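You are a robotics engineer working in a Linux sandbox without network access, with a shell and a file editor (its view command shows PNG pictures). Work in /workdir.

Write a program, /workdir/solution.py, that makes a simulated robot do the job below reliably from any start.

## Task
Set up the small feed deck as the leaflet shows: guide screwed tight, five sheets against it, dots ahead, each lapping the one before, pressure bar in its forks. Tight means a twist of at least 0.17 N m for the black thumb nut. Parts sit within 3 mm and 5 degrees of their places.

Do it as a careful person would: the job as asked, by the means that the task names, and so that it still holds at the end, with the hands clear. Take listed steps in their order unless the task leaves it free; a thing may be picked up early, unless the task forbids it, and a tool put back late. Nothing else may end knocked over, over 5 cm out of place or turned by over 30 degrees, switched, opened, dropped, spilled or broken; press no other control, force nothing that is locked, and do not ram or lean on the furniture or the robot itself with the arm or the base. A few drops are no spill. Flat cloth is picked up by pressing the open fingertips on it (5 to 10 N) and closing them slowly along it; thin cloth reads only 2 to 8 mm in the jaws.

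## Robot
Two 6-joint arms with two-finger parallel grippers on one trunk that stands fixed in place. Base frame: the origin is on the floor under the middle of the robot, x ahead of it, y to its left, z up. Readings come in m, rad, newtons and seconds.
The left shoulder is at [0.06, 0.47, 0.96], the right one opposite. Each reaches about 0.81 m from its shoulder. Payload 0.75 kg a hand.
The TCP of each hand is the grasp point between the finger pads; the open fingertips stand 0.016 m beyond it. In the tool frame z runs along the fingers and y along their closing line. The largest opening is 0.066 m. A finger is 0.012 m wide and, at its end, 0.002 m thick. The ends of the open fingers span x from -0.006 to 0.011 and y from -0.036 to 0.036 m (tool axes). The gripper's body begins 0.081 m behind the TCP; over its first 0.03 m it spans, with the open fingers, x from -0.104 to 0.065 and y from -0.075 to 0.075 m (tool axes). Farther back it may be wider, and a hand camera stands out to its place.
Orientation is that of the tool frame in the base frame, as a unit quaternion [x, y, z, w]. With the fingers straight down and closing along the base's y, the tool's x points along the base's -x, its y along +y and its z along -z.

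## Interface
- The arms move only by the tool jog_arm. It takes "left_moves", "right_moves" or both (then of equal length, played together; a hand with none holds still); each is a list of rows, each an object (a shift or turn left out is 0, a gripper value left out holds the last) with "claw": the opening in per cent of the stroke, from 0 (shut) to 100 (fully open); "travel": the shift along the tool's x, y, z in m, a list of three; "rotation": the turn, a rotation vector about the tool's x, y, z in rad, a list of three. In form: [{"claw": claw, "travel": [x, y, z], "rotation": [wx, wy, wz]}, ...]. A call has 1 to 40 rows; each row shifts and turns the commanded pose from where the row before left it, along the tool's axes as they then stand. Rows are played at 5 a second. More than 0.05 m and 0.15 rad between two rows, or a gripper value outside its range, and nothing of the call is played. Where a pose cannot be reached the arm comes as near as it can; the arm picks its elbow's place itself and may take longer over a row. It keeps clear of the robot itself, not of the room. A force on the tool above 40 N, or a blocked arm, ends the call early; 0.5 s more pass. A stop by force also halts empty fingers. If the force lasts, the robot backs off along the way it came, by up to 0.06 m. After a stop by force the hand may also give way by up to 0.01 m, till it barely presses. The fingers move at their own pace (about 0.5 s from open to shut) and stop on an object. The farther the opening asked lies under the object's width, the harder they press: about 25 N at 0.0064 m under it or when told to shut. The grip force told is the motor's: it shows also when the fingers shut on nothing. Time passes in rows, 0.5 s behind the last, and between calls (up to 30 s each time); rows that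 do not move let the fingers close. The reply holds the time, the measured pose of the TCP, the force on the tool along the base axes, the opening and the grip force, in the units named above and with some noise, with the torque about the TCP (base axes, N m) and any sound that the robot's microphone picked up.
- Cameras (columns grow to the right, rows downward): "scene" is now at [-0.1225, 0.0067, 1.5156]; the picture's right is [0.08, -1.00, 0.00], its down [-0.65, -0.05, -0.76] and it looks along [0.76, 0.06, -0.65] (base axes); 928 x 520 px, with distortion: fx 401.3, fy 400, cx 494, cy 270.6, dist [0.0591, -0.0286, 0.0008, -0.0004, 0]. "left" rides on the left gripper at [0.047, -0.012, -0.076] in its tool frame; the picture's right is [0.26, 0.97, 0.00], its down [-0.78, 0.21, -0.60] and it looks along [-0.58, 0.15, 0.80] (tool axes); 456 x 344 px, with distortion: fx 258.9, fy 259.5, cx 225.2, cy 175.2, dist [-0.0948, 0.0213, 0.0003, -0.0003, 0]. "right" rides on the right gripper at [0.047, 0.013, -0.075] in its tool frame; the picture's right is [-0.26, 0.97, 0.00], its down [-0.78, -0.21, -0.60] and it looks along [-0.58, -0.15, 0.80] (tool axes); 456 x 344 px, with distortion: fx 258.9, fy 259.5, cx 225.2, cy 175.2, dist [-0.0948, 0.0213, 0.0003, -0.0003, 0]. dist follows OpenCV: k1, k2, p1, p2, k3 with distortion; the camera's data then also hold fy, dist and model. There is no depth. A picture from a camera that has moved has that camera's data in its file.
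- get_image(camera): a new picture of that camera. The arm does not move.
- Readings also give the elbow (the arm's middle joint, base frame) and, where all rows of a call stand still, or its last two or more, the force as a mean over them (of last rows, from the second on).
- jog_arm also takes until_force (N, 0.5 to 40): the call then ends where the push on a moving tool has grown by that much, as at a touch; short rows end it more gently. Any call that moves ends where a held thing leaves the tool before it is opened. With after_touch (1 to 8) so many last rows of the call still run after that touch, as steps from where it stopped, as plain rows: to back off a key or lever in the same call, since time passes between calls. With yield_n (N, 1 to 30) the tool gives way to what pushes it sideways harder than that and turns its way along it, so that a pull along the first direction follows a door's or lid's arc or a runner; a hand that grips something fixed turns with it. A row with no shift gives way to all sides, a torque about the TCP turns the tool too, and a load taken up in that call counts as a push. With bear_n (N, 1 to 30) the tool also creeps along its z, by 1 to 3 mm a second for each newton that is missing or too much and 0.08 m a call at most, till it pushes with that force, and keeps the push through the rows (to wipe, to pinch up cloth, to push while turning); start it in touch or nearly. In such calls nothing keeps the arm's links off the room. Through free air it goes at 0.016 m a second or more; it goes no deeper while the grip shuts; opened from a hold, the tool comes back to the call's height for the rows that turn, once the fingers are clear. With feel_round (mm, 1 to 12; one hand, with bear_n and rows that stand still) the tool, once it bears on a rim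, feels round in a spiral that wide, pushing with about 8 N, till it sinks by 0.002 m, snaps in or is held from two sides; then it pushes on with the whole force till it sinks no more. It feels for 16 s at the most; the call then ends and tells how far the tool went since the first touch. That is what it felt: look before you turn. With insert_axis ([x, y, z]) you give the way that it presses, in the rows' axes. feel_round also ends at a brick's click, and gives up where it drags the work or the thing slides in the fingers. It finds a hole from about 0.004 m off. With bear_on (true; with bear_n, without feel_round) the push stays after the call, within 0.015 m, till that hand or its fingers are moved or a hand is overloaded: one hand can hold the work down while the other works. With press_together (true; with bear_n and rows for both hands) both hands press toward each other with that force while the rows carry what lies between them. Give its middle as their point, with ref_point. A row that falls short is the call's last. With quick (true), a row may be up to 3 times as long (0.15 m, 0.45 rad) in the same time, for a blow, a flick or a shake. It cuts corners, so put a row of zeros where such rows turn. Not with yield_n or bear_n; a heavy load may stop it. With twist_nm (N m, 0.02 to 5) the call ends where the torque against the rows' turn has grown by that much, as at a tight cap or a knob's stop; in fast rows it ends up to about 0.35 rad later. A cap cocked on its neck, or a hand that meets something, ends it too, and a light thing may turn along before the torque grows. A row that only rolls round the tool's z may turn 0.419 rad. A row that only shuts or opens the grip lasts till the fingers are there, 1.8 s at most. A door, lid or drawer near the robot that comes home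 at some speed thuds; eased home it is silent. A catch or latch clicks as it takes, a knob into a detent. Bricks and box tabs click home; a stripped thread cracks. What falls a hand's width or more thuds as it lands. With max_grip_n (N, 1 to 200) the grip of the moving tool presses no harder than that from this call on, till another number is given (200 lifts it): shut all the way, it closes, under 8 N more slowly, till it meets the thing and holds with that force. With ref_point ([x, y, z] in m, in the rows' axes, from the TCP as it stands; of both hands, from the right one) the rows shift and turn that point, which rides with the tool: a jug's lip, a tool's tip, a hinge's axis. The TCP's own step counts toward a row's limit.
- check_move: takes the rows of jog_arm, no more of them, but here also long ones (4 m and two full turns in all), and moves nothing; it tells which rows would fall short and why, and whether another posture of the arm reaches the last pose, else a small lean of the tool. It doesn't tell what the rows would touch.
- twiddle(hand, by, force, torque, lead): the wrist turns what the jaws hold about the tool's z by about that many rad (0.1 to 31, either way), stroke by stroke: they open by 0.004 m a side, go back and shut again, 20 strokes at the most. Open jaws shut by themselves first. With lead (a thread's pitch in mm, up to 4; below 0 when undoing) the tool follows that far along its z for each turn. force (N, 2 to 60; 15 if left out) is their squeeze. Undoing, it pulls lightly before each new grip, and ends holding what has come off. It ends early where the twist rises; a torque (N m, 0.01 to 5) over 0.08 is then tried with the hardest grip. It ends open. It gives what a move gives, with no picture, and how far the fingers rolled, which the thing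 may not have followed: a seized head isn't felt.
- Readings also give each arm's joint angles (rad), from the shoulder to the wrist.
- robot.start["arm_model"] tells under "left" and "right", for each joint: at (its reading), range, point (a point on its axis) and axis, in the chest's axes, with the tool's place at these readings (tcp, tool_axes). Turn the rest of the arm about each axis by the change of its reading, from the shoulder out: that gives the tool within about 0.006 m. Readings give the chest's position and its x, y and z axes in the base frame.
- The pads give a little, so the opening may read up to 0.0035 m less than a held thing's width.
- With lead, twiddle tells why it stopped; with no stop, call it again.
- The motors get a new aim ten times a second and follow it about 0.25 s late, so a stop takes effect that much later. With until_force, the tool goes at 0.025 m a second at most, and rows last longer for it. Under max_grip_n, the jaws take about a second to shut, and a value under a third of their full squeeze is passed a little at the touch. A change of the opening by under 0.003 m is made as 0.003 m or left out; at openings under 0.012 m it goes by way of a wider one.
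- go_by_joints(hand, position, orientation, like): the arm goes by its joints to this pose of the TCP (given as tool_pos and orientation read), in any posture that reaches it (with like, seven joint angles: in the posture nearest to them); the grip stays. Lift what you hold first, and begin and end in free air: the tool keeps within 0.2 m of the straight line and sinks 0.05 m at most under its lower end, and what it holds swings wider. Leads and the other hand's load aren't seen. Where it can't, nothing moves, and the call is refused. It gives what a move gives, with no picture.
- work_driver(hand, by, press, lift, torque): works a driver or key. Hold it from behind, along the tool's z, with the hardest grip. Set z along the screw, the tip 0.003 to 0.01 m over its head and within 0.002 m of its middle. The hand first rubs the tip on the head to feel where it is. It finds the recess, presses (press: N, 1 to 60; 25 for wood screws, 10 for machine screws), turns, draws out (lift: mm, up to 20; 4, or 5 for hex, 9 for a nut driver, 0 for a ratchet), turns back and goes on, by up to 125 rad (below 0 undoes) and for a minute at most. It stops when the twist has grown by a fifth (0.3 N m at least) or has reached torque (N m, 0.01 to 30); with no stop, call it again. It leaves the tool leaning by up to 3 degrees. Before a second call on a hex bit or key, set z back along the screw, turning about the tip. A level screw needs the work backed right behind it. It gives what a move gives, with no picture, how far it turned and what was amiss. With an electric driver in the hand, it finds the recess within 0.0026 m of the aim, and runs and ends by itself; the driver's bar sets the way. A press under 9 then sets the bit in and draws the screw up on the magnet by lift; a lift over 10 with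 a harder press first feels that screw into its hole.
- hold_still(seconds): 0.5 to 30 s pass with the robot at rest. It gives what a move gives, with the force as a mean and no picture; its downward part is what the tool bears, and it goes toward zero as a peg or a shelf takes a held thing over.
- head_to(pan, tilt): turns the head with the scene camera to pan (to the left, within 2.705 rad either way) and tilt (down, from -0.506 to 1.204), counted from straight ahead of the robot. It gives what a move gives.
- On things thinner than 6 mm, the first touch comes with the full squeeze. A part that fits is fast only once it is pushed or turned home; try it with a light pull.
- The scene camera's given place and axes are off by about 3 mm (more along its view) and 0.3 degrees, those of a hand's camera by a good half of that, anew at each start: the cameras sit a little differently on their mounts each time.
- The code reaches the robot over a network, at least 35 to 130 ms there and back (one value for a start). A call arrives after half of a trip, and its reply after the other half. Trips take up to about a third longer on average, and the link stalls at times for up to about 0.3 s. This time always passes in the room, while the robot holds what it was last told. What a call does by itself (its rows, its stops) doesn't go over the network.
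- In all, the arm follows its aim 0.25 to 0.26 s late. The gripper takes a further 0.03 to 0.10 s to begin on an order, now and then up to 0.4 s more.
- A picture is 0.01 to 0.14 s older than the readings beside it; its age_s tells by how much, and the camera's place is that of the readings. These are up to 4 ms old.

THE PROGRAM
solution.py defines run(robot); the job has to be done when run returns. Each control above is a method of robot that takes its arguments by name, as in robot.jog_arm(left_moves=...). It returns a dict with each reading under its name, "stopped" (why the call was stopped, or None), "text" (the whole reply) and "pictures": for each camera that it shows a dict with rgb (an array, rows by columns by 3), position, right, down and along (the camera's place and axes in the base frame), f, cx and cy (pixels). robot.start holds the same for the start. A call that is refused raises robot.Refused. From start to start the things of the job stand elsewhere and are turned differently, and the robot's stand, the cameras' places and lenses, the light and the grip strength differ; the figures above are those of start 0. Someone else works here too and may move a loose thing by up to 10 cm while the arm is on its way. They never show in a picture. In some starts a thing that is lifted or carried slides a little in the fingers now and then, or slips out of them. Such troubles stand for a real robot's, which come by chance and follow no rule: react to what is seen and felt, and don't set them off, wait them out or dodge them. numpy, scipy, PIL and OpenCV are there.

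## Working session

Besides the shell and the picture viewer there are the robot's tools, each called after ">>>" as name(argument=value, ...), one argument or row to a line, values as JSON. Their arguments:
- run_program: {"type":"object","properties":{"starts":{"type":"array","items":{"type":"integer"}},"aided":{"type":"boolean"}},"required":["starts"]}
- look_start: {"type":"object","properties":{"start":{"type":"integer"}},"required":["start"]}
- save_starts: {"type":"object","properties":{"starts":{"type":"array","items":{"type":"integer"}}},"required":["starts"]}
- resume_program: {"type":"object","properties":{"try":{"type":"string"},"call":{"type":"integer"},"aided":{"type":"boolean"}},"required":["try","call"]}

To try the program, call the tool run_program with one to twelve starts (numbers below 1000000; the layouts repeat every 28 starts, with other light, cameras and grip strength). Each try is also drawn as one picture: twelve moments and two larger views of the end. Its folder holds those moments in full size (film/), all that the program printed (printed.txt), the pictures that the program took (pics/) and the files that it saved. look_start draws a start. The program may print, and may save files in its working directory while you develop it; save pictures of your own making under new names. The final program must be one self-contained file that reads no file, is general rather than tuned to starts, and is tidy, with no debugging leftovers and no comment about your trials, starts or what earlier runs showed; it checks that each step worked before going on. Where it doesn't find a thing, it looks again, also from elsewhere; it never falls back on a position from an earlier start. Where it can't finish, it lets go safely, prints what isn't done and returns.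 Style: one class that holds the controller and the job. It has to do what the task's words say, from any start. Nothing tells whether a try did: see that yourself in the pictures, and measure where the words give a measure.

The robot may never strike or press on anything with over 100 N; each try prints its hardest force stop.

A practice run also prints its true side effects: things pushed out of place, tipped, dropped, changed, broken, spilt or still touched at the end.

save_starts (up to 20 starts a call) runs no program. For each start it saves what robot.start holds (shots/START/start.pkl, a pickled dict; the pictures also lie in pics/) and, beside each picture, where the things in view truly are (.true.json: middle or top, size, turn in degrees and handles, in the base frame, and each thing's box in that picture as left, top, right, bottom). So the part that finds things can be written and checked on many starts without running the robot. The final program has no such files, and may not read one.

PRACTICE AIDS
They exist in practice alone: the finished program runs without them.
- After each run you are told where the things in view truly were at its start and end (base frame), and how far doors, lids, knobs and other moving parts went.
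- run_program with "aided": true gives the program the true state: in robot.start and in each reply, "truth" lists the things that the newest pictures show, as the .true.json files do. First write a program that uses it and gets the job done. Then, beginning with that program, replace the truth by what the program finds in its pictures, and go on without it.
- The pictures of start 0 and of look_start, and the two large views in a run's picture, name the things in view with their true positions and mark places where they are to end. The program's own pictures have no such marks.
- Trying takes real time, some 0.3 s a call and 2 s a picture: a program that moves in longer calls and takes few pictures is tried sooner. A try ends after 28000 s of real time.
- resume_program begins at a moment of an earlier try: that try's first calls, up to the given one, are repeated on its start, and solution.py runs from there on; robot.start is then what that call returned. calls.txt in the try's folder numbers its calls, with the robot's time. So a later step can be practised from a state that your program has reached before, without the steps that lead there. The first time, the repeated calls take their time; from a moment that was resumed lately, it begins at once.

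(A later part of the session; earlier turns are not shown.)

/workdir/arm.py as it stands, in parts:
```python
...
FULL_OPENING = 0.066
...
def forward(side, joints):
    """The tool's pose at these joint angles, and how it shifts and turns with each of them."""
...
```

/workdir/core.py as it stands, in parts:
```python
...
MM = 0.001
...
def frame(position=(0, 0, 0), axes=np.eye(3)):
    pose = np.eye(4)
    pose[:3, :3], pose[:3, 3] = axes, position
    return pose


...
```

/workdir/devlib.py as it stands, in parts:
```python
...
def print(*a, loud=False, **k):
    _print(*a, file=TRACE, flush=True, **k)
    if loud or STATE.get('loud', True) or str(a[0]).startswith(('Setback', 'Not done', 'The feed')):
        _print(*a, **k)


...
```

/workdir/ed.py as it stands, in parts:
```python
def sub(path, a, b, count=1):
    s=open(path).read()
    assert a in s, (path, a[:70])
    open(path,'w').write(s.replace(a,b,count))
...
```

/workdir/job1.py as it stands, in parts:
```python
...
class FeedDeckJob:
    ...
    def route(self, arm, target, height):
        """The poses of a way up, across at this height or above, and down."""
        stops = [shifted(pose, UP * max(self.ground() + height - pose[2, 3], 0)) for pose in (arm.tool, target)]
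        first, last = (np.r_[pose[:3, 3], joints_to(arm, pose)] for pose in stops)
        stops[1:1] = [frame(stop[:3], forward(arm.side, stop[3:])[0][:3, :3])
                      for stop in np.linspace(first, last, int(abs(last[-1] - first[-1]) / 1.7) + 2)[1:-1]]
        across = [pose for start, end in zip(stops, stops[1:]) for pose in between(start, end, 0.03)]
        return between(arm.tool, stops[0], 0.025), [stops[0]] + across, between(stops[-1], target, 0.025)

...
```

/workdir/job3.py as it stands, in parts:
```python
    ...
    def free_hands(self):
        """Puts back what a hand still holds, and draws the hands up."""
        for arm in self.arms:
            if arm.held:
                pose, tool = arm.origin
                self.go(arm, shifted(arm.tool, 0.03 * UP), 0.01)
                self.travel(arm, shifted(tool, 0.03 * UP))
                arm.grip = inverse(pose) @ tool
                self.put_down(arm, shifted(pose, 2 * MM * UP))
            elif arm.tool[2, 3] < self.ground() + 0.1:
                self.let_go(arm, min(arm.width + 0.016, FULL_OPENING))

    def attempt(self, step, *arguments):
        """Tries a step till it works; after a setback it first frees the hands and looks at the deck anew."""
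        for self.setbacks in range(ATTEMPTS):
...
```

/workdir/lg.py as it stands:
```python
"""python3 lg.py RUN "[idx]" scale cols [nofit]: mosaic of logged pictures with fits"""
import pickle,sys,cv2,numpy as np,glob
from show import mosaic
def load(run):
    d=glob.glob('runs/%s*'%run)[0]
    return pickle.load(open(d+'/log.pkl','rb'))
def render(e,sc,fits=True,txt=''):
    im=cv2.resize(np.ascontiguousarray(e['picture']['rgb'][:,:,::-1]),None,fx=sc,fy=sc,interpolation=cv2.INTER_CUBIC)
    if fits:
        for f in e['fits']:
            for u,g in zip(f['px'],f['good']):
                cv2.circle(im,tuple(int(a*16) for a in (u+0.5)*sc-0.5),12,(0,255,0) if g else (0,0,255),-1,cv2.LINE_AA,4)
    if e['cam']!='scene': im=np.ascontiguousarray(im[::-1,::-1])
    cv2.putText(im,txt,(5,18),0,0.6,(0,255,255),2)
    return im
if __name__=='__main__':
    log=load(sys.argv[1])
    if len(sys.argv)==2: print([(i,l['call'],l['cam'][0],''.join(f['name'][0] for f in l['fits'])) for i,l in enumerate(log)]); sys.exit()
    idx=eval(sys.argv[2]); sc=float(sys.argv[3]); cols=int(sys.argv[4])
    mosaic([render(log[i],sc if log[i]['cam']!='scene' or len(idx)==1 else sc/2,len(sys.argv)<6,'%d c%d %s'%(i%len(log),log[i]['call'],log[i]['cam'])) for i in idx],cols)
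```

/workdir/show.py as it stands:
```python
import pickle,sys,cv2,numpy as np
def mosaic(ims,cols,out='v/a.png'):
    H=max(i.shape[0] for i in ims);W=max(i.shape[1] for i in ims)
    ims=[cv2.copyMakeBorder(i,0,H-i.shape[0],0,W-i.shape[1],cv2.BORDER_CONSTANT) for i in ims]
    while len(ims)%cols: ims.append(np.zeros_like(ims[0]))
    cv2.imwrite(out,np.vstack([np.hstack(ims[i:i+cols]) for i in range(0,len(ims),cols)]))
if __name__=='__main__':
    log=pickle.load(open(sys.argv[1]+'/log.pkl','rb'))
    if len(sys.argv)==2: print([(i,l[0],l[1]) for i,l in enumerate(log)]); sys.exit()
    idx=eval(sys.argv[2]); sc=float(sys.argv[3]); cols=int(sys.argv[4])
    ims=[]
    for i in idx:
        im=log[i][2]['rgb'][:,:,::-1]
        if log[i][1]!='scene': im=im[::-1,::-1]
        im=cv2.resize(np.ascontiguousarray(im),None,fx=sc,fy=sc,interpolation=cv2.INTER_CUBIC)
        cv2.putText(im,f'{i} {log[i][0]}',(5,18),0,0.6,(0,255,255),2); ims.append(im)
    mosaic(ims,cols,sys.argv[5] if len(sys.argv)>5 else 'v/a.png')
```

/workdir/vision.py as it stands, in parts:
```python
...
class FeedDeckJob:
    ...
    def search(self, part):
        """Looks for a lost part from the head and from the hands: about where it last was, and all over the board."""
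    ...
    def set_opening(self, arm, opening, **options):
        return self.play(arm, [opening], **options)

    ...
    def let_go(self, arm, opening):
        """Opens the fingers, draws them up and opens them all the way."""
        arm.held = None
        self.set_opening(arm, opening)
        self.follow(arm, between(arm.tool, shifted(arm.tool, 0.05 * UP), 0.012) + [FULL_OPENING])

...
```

```bash
cd /workdir && grep -v "steer\|held \|settle\|  pic \|travel $\|free_hands" runs/042_start9/trace.txt | cut -c1-200 | sed -n 12,75p
```

```text
== checkpoint 1 at call 33, t 77
#### step 1 the guide on its studs
  [33-33] lies_at False guide [  -3.07 -196.36    0.     -0.02   -0.03   -0.28] err [ -1.8   1.4  -0.5   0.    0.  -89.    1.1]
  [33-33] plan right cost 0.0 staged False grip [  2. -26.  22.   0. 180.   0.] end [ 2.4 78.5 37.   0.   0.   0. ]
  [35-35] recognise False guide [  -3.07 -196.36    0.     -0.02   -0.03   -0.28] err [ 24.2 -14.6  -0.5   0.    0.  -89.    1.1]
  [33-35] pick raised the guide is not where it should be
Setback: the guide is not where it should be.
  [35-37] let_go 
  [44-44] recognise True guide [  53.35 -232.12    0.02    0.12    0.05   -0.08] err [ -0.1   0.8  -0.5   0.    0.1 -88.    1.3]
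  [40-44] search None guide [  53.35 -232.12    0.02    0.12    0.05   -0.08] err [ -0.1   0.8  -0.5   0.    0.1 -88.    1.3]
  [44-44] lies_at False guide [  53.35 -232.12    0.02    0.12    0.05   -0.08] err [ -0.1   0.8  -0.5   0.    0.1 -88.    1.3]
  [44-44] plan right cost 0.0 staged False grip [  2. -26.  22.   0. 180.   0.] end [ 2.4 78.5 37.   0.   0.   0. ]
  [46-46] recognise True guide [  53.23 -232.44    0.1     0.12    0.11   -0.03] err [  0.    1.1  -0.6   0.    0.2 -88.    1.4]
  [44-48] pick raised the guide is no longer under the hand
Setback: the guide is no longer under the hand.
  [48-50] let_go 
  [57-57] recognise True guide [  53.36 -232.13    0.05    0.13    0.08   -0.04] err [ -0.1   0.8  -0.5   0.    0.2 -88.    1.4]
  [53-57] search None guide [  53.36 -232.13    0.05    0.13    0.08   -0.04] err [ -0.1   0.8  -0.5   0.    0.2 -88.    1.4]
  [57-57] lies_at False guide [  53.36 -232.13    0.05    0.13    0.08   -0.04] err [ -0.1   0.8  -0.5   0.    0.2 -88.    1.4]
  [57-57] plan right cost 0.4 staged False grip [-13. -26.  22.   0. 180.   0.] end [ 2.4 78.5 37.   0.   0.   0. ]
  [59-59] recognise True guide [  52.87 -231.88    0.08    0.11    0.13    0.02] err [  0.4   0.5  -0.6   0.    0.2 -88.    1.4]
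  [57-66] pick 
  [91-93] let_go 
  [95-95] recognise True guide [   1.2    78.01   36.99   -0.08    0.   -179.86] err [  -0.3   -0.    -1.5    0.     0.   -88.  -178.5]
  [93-95] lies_at False guide [   1.2    78.01   36.99   -0.08    0.   -179.86] err [  -0.3   -0.    -1.5    0.     0.   -88.  -178.5]
Setback: the guide does not lie at its place.
  [100-100] recognise True guide [   1.15   77.93   36.95   -0.18   -0.   -179.86] err [  -0.2    0.1   -1.5    0.     0.1  -88.  -178.4]
  [98-100] lies_at False guide [   1.15   77.93   36.95   -0.18   -0.   -179.86] err [  -0.2    0.1   -1.5    0.     0.1  -88.  -178.4]
  [100-100] plan right cost 0.6 staged False grip [ -10.96  -26.     22.69   -0.   -168.     -0.  ] end [ 2.4 78.5 37.   0.   0.   0. ]
  [102-102] recognise True guide [ 1.19 77.99 42.16  2.92 -0.59  0.16] err [ -0.2   0.5  -6.6   0.    3.  -88.    1.6]
  [100-102] pick 
  [102-102] plan right cost 0.4 staged False grip [-13. -26.  22.   0. 180.   0.] end [ 2.4 78.5 37.   0.   0.   0. ]
  [104-104] recognise True guide [-12.45  80.41  41.41  -6.     0.5  179.87] err [  14.1   -2.1   -5.9    0.     3.8  -88.  -178.6]
  [102-104] pick 
  [104-104] plan right cost 0.5 staged False grip [ -10.96  -26.     22.69   -0.   -168.     -0.  ] end [ 2.4 78.5 37.   0.   0.   0. ]
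  [106-106] recognise False guide [-12.45  80.41  41.41  -6.     0.5  179.87] err [  14.1   -2.1   -5.9    0.     3.8  -88.  -178.6]
  [104-106] pick raised the guide is not where it should be
Setback: the guide is not where it should be.
  [109-131] search raised the guide was not found
Setback: the guide was not found.
  [134-156] search raised the guide was not found
Setback: the guide was not found.
  [183-183] recognise False guide [  75.34 -449.28    0.     -0.01   -0.08  142.95] err None
  [159-183] search raised the guide was not found
Setback: the guide was not found.
  [186-208] search raised the guide was not found
Setback: the guide was not found.
  [211-233] search raised the guide was not found
Setback: the guide was not found.
  [236-258] search raised the guide was not found
Setback: the guide was not found.
  [261-283] search raised the guide was not found
Setback: the guide was not found.
  [304-304] recognise True guide [ 1.29 77.95 36.96 -0.11  0.06  0.09] err [ -0.4   0.   -1.5   0.    0.1 -88.    1.5]
  [286-304] search None guide [ 1.29 77.95 36.96 -0.11  0.06  0.09] err [ -0.4   0.   -1.5   0.    0.1 -88.    1.5]
  [306-306] recognise True guide [ 1.25 77.99 37.   -0.11  0.06  0.09] err [ -0.3  -0.   -1.5   0.    0.1 -88.    1.5]
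  [304-306] lies_at True guide [ 1.25 77.99 37.   -0.11  0.06  0.09] err [ -0.3  -0.   -1.5   0.    0.1 -88.    1.5]
== checkpoint 2 at call 306, t 1569
#### step 2 the far nut on its stud
  [306-306] lies_at False nut [  18.42 -290.34   -0.01    0.02    0.03    0.  ] err [-1.6  0.8  0.   0.   0.  37.   1.4]
  [306-306] plan right cost 0.2 staged False grip [  1.23   0.    20.82   0.   170.     0.  ] end [47.4 90.  55.   0.   0.  15. ]
  [308-308] recognise True nut [  17.25 -290.68    0.19   -0.02    0.01    0.  ] err [-0.4  1.2 -0.2  0.   0.  37.   1.4]
  [306-316] pick 
   INJECT drop of nut at call 317 row 1
```

```bash
cd /workdir && python3 lg.py 042_start9 | cut -c1-700; python3 lg.py 042_start18 | cut -c1-1000;  python3 lg.py 042_start24 | cut -c1-800; grep -v "steer\|held \|settle\|  pic \|travel $\|free_hands" runs/042_start18/trace.txt | cut -c1-170 | sed -n 13,42p
```

```text
[(0, 8, 's', 'DDDSSSSSSSSSSSSSSSSSSSSSSSSSBBBBBBGGGGGGNNNNNNNNNN'), (1, 11, 'l', 'D'), (2, 14, 'l', 'D'), (3, 17, 'l', 'D'), (4, 20, 'l', 'D'), (5, 24, 'r', 'D'), (6, 27, 'r', 'D'), (7, 30, 'r', 'D'), (8, 33, 'r', 'D'), (9, 35, 'r', 'DGGGG'), (10, 40, 's', 'DDD'), (11, 42, 's', 'GGGGGGGGGGGGGGGGGGGGGGGGGG'), (12, 44, 'r', 'DGGGG'), (13, 46, 'r', 'DGGGG'), (14, 48, 'r', 'G'), (15, 53, 's', 'DDD'), (16, 55, 's', 'GGGGGGGGGG'), (17, 57, 'r', 'DGGGG'), (18, 59, 'r', 'DGGGG'), (19, 61, 'r', 'G'), (20, 63, 'r', 'G'), (21, 68, 'r', 'DGG'), (22, 95, 'r', 'DFFFF'), (23, 98, 's', 'DDD'), (24, 100, 'r', 'DFFFF'), (25, 102, 'r', 'DGGG'), (26, 104, 'r', 'DGGG'), (27, 106, 'r', 'DGGG'), (28, 109, 's', 'DD
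[(0, 8, 's', 'DDDSSSSSSSSSSSSSSSSSSSSSSSSSBBBBBBGGGGGGNNNNNNNNNN'), (1, 11, 'l', 'D'), (2, 14, 'l', 'D'), (3, 17, 'l', 'D'), (4, 20, 'l', 'D'), (5, 24, 'r', 'D'), (6, 27, 'r', 'D'), (7, 30, 'r', 'D'), (8, 33, 'r', 'D'), (9, 36, 's', 'GGGGGGGGGG'), (10, 38, 'r', 'DGGGG'), (11, 40, 'r', 'DGGGG'), (12, 42, 'r', 'DGGGG'), (13, 47, 's', 'DDD'), (14, 49, 's', 'GGGGGGGGGGGGGGGGGGGGGGGGGG'), (15, 51, 'r', 'DGGGG'), (16, 53, 'r', 'DGGGG'), (17, 56, 'r', 'G'), (18, 58, 'r', 'G'), (19, 65, 'r', 'DGG'), (20, 76, 's', 'DDD'), (21, 78, 's', 'GGGGGGGGGGGGGGGGGGGGGGGGGGGGGGGGGGGGGGGGGGGGGGGGGGGGGGGGGGGGGGGGGGGGGGGGGGGGG'), (22, 80, 'r', 'DGGGGGGGGGGGGGGGGGGGGGGGGGG'), (23, 82, 'r', 'DGGG'), (24, 84, 'r', 'DGGGGGGGGGG'), (25, 86, 'r', 'DGGGGGGGGG'), (26, 89, 'l', 'DGGGGGGGGGG'), (27, 91, 'l', 'DGGGGGGGGGG'), (28, 94, 'r', 'DGGGGGGGGGGGGGGGGGGGGGGGGGG'), (29, 96, 'r', 'DGGGGGGGGGGGGGGGGGG'), (30, 98, 'r', 'DGGGGGGGGGG'), (31, 100, 'r', 'DGGGGGGGGGG'), (32, 103, 's', 'DDD'), (33, 105, 's', 'GGGGGGGGGGGGG
[(0, 8, 's', 'DDDSSSSSSSSSSSSSSSSSSSSSSSSSBBBBBBGGGGGGNNNNNNNNNN'), (1, 11, 'l', 'D'), (2, 14, 'l', 'D'), (3, 17, 'l', 'D'), (4, 20, 'l', 'D'), (5, 24, 'r', 'D'), (6, 27, 'r', 'D'), (7, 30, 'r', 'D'), (8, 33, 'r', 'D'), (9, 35, 'r', 'DGGGG'), (10, 37, 'r', 'G'), (11, 42, 's', 'DDD'), (12, 44, 's', 'GGGGGGGGGGGGGGGGGGGGGGGGGG'), (13, 46, 'r', 'DGGGG'), (14, 48, 'r', 'DGGGG'), (15, 51, 'r', 'G'), (16, 53, 'r', 'G'), (17, 58, 'r', 'DGG'), (18, 68, 's', 'DDD'), (19, 70, 's', 'GGGGGGGGGGGGGGGGGGGGGGGGGGGGGGGGGGGGGGGGGGGGGGGGGGGGGGGGGGGGGGGGGGGGGGGGGGG'), (20, 72, 'l', 'DGGGGGGGGGGGGGGGGGGGGGGGGGG'), (21, 75, 'r', 'DGGGGGGGGGG'), (22, 77, 'r', 'DGGGGGGGGGG'), (23, 80, 'l', 'DGGGGGGGGGG'), (24, 82, 'l', 'DGGGGGGGGG'), (25, 84, 'l', 'DGGGGGGGGGGGGGGGGGGGGGGGGG'), (26, 86, 'l', 'DGGGGGGGGGGGGGGGGGG
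  [38-38] recognise True guide [  -4.73 -194.83    0.      0.05    0.01   -0.07] err [  0.4  -0.2  -0.5   0.    0.1 -90.   -0.3]
  [33-38] search None guide [  -4.73 -194.83    0.      0.05    0.01   -0.07] err [  0.4  -0.2  -0.5   0.    0.1 -90.   -0.3]
  [38-38] lies_at False guide [  -4.73 -194.83    0.      0.05    0.01   -0.07] err [  0.4  -0.2  -0.5   0.    0.1 -90.   -0.3]
  [38-38] plan right cost 0.1 staged False grip [  0.23 -26.    23.32   0.   170.     0.  ] end [ 2.4 78.5 37.   0.   0.   0. ]
  [40-40] recognise True guide [ -15.06 -188.55   -0.      0.      0.04  179.74] err [ -9.3   0.5  -0.5   0.    0.  -91.  179.5]
  [38-40] pick 
  [40-40] plan right cost 0.9 staged False grip [  0.23 -26.    23.32   0.   170.     0.  ] end [ 2.4 78.5 37.   0.   0.   0. ]
  [42-42] recognise False guide [ -15.06 -188.55   -0.      0.      0.04  179.74] err [-50.3  14.5  -0.5   0.    0.  -91.  179.5]
  [40-42] pick raised the guide is not where it should be
Setback: the guide is not where it should be.
  [42-44] let_go 
  [51-51] recognise True guide [ -65.79 -174.05    0.02    0.1     0.     -1.13] err [  0.4  -0.1  -0.5   0.    0.1 -91.   -1.3]
  [47-51] search None guide [ -65.79 -174.05    0.02    0.1     0.     -1.13] err [  0.4  -0.1  -0.5   0.    0.1 -91.   -1.3]
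  [51-51] lies_at False guide [ -65.79 -174.05    0.02    0.1     0.     -1.13] err [  0.4  -0.1  -0.5   0.    0.1 -91.   -1.3]
  [51-51] plan right cost 0.1 staged False grip [  0.23 -26.    23.32   0.   170.     0.  ] end [ 2.4 78.5 37.   0.   0.   0. ]
  [53-53] recognise True guide [ -66.04 -174.26    0.09    0.08    0.09   -1.22] err [  0.6   0.1  -0.6   0.    0.1 -91.   -1.4]
  [51-63] pick 
   INJECT drop of guide at call 69 row 0
  [65-69] lower raised the guide slipped out of the fingers
Setback: the guide slipped out of the fingers.
  [69-71] let_go 
  [82-82] recognise False guide [-39.19 -35.87  39.41  -5.01  -0.13  -0.01] err [ 42.3 109.8   8.1  20.    5.  -89.   -0.2]
  [76-100] search raised the guide was not found
Setback: the guide was not found.
  [109-109] recognise True guide [-34.88 -99.83  39.71   8.64  -3.45  -0.93] err [ 38.9 176.3   7.9  20.    9.3 -89.   -1.4]
  [103-109] search None guide [-34.88 -99.83  39.71   8.64  -3.45  -0.93] err [ 38.9 176.3   7.9  20.    9.3 -89.   -1.4]
  [109-109] lies_at False guide [-34.88 -99.83  39.71   8.64  -3.45  -0.93] err [ 38.9 176.3   7.9  20.    9.3 -89.   -1.4]
  [109-109] plan right cost 0.1 staged False grip [  0.23 -26.    23.32   0.   170.     0.  ] end [ 2.4 78.5 37.   0.   0.   0. ]
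  [111-111] recognise False guide [-34.88 -99.83  39.71   8.64  -3.45  -0.93] err [ 38.9 176.3   7.9  20.    9.3 -89.   -1.4]
  [109-111] pick raised the guide is not where it should be
```

```bash
cd /workdir && python3 - <<'E'
from lg import *
a=load('042_start9'); b=load('042_start18'); c=load('042_start24'); d=load('042_start6')
print([(i,l['call'],l['cam'][0],len(l['fits'])) for i,l in enumerate(d)][-150:][:0])
import re
t=open('runs/042_start6/trace.txt').read()
i=t.index('INJECT drop of bar'); print(t[i:i+60]); call=int(re.search(r'call (\d+)',t[i:i+60]).group(1))
k=[i for i,l in enumerate(d) if l['call']>call][:5]; print(k,[d[i]['cam'] for i in k])
def crop(e,x0,y0,w=228,h=172):
    return cv2.resize(np.ascontiguousarray(e['picture']['rgb'][y0:y0+h,x0:x0+w,::-1]),(684,516),interpolation=cv2.INTER_CUBIC)
mosaic([render(a[14],1.5,True,'s9 14'),render(b[22],1.5,False,'s18 22'),crop(b[21],400,90),render(c[20],1.5,False,'s24 20'),render(d[k[2]],1.5,False,'s6'),crop(d[k[1]],420,90)],2)
print([(f['share'],f['count']) for f in a[14]['fits']])
E
```

```text
[]
INJECT drop of bar at call 465 row 15
   [465] jog_arm stopp
[85, 86, 87, 88, 89] ['scene', 'scene', 'right', 'right', 'right']
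[(np.float64(0.628099173553719), 76)]
```

View /workdir/v/a.png

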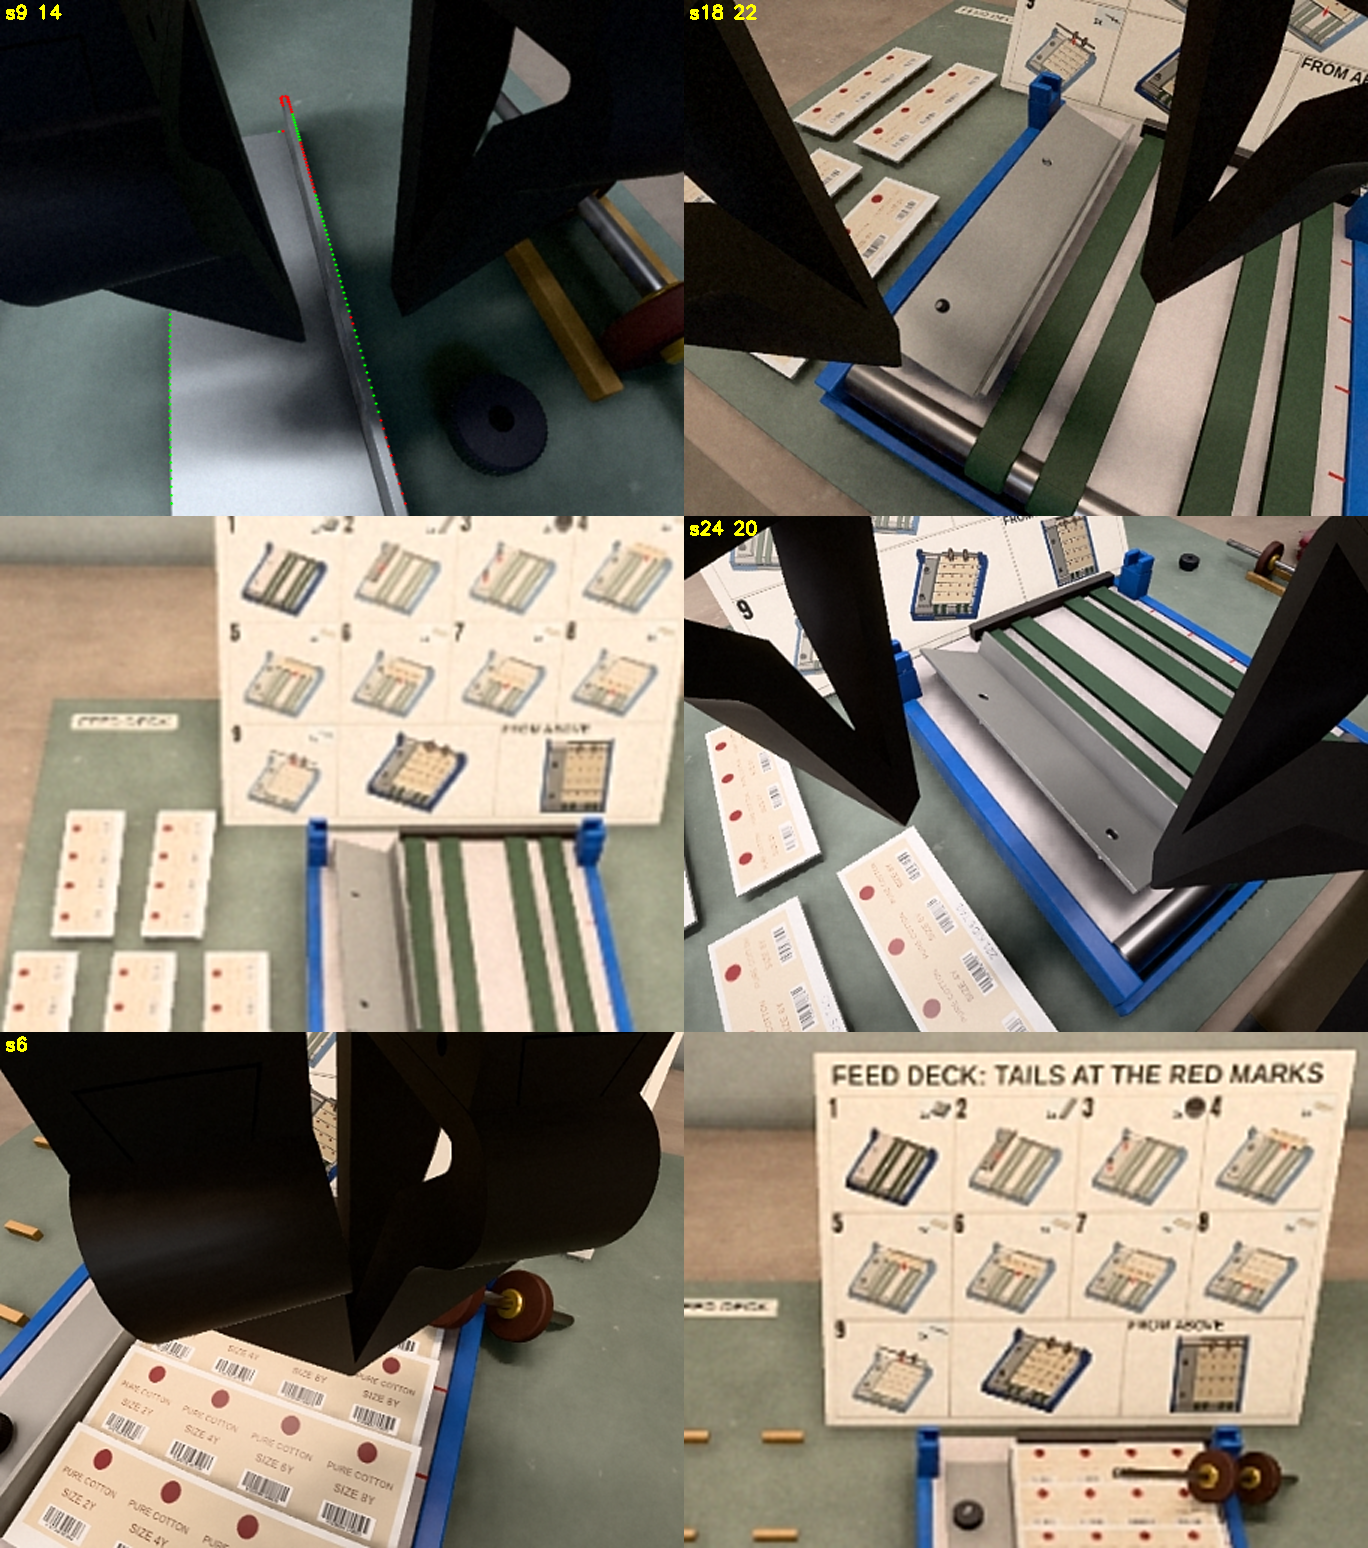

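```bash
cd /workdir && mkdir -p old/v3 && cp core.py shapes.py arm.py kinds.py job?.py full.py devlib.py old/v3/ && cat ed.py && cat sv.py && python3 - <<'E'
from ed import *
sub('job1.py', """        stops[1:1] = [frame(stop[:3], forward(arm.side, stop[3:])[0][:3, :3])
                      for stop in np.linspace(first, last, int(abs(last[-1] - first[-1]) / 1.7) + 2)[1:-1]]""",
"""        stops[1:1] = [frame(stop[:3], forward(arm.side, stop[3:])[0][:3, :3])
                      for stop in np.linspace(first, last, int(np.abs(last - first)[[3, 8]].sum() / 1.7) + 2)[1:-1]]""")
sub('job3.py', """                self.let_go(arm, min(arm.width + 0.016, FULL_OPENING))
""", """                self.let_go(arm, min(arm.width + 0.016, FULL_OPENING))
            elif arm.width < FULL_OPENING - 3 * MM:
                self.set_opening(arm, FULL_OPENING)
""")
sub('job3.py', '"""Puts back what a hand still holds, and draws the hands up."""', '"""Puts back what a hand still holds, draws the hands up and opens them."""')
E
```

```text
def sub(path, a, b, count=1):
    s=open(path).read()
    assert a in s, (path, a[:70])
    open(path,'w').write(s.replace(a,b,count))
def span(path, start, end, new):
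    """replace from start (incl.) up to end (excl.)"""
    s=open(path).read()
    i=s.index(start); j=s.index(end,i+1) if end else len(s)
    open(path,'w').write(s[:i]+new+s[j:])
"""offline survey on logged head pictures: python3 sv.py RUNPREFIX..."""
from vision import *
import pickle,glob,sys,time
from multiprocessing import Pool
np.set_printoptions(suppress=True,precision=1,linewidth=200)
class R: pass
def one(d):
    log=pickle.load(open(d+'/log.pkl','rb')); e=log[0]
    if e['cam']!='scene': return d+' -'
    r=R(); r.start=pickle.load(open('shots/0/start.pkl','rb')); job=FeedDeckJob(r); t=time.time()
    view=make_view(e['picture']); job.overview=lambda *a: view; job.calibrate=lambda arm: True
    fits=[]; f0=job.fit_part
    def f(part,*a):
        x=f0(part,*a); fits.append((part,x)); return x
    job.fit_part=f
    job.survey(); out=[]
    for p in job.parts:
        F=[x for q,x in fits if q is p]
        if p.lost: out.append(p.kind.name[0]+'-LOST(%.2f)'%max([x.share for x in F]+[0])); continue
        T=[t for t in (e['truth'] or []) if p.kind.name in t['name']]
        err=min([np.linalg.norm(np.array(t['centre'][:2])-p.pose[:2,3]) for t in T]+[9])*1000
        s='%s%.2f'%(p.kind.name[0],F[-1].share)
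        if not p.kind.round: s+='/%.2f'%(F[-2].score/max(x.score for x in F[:-2]))
        if abs(yaw_of(p.pose))>1: s+='FLIP'
        if T and err>9: s+='ERR%d'%err
        out.append(s)
    return d[5:]+' '+' '.join(out)+' %.0fs'%(time.time()-t)
if __name__=='__main__':
    D=[d for p in sys.argv[1:] for d in sorted(glob.glob('runs/%s*'%p))]
    for o in Pool(4).map(one,D): print(o)
```

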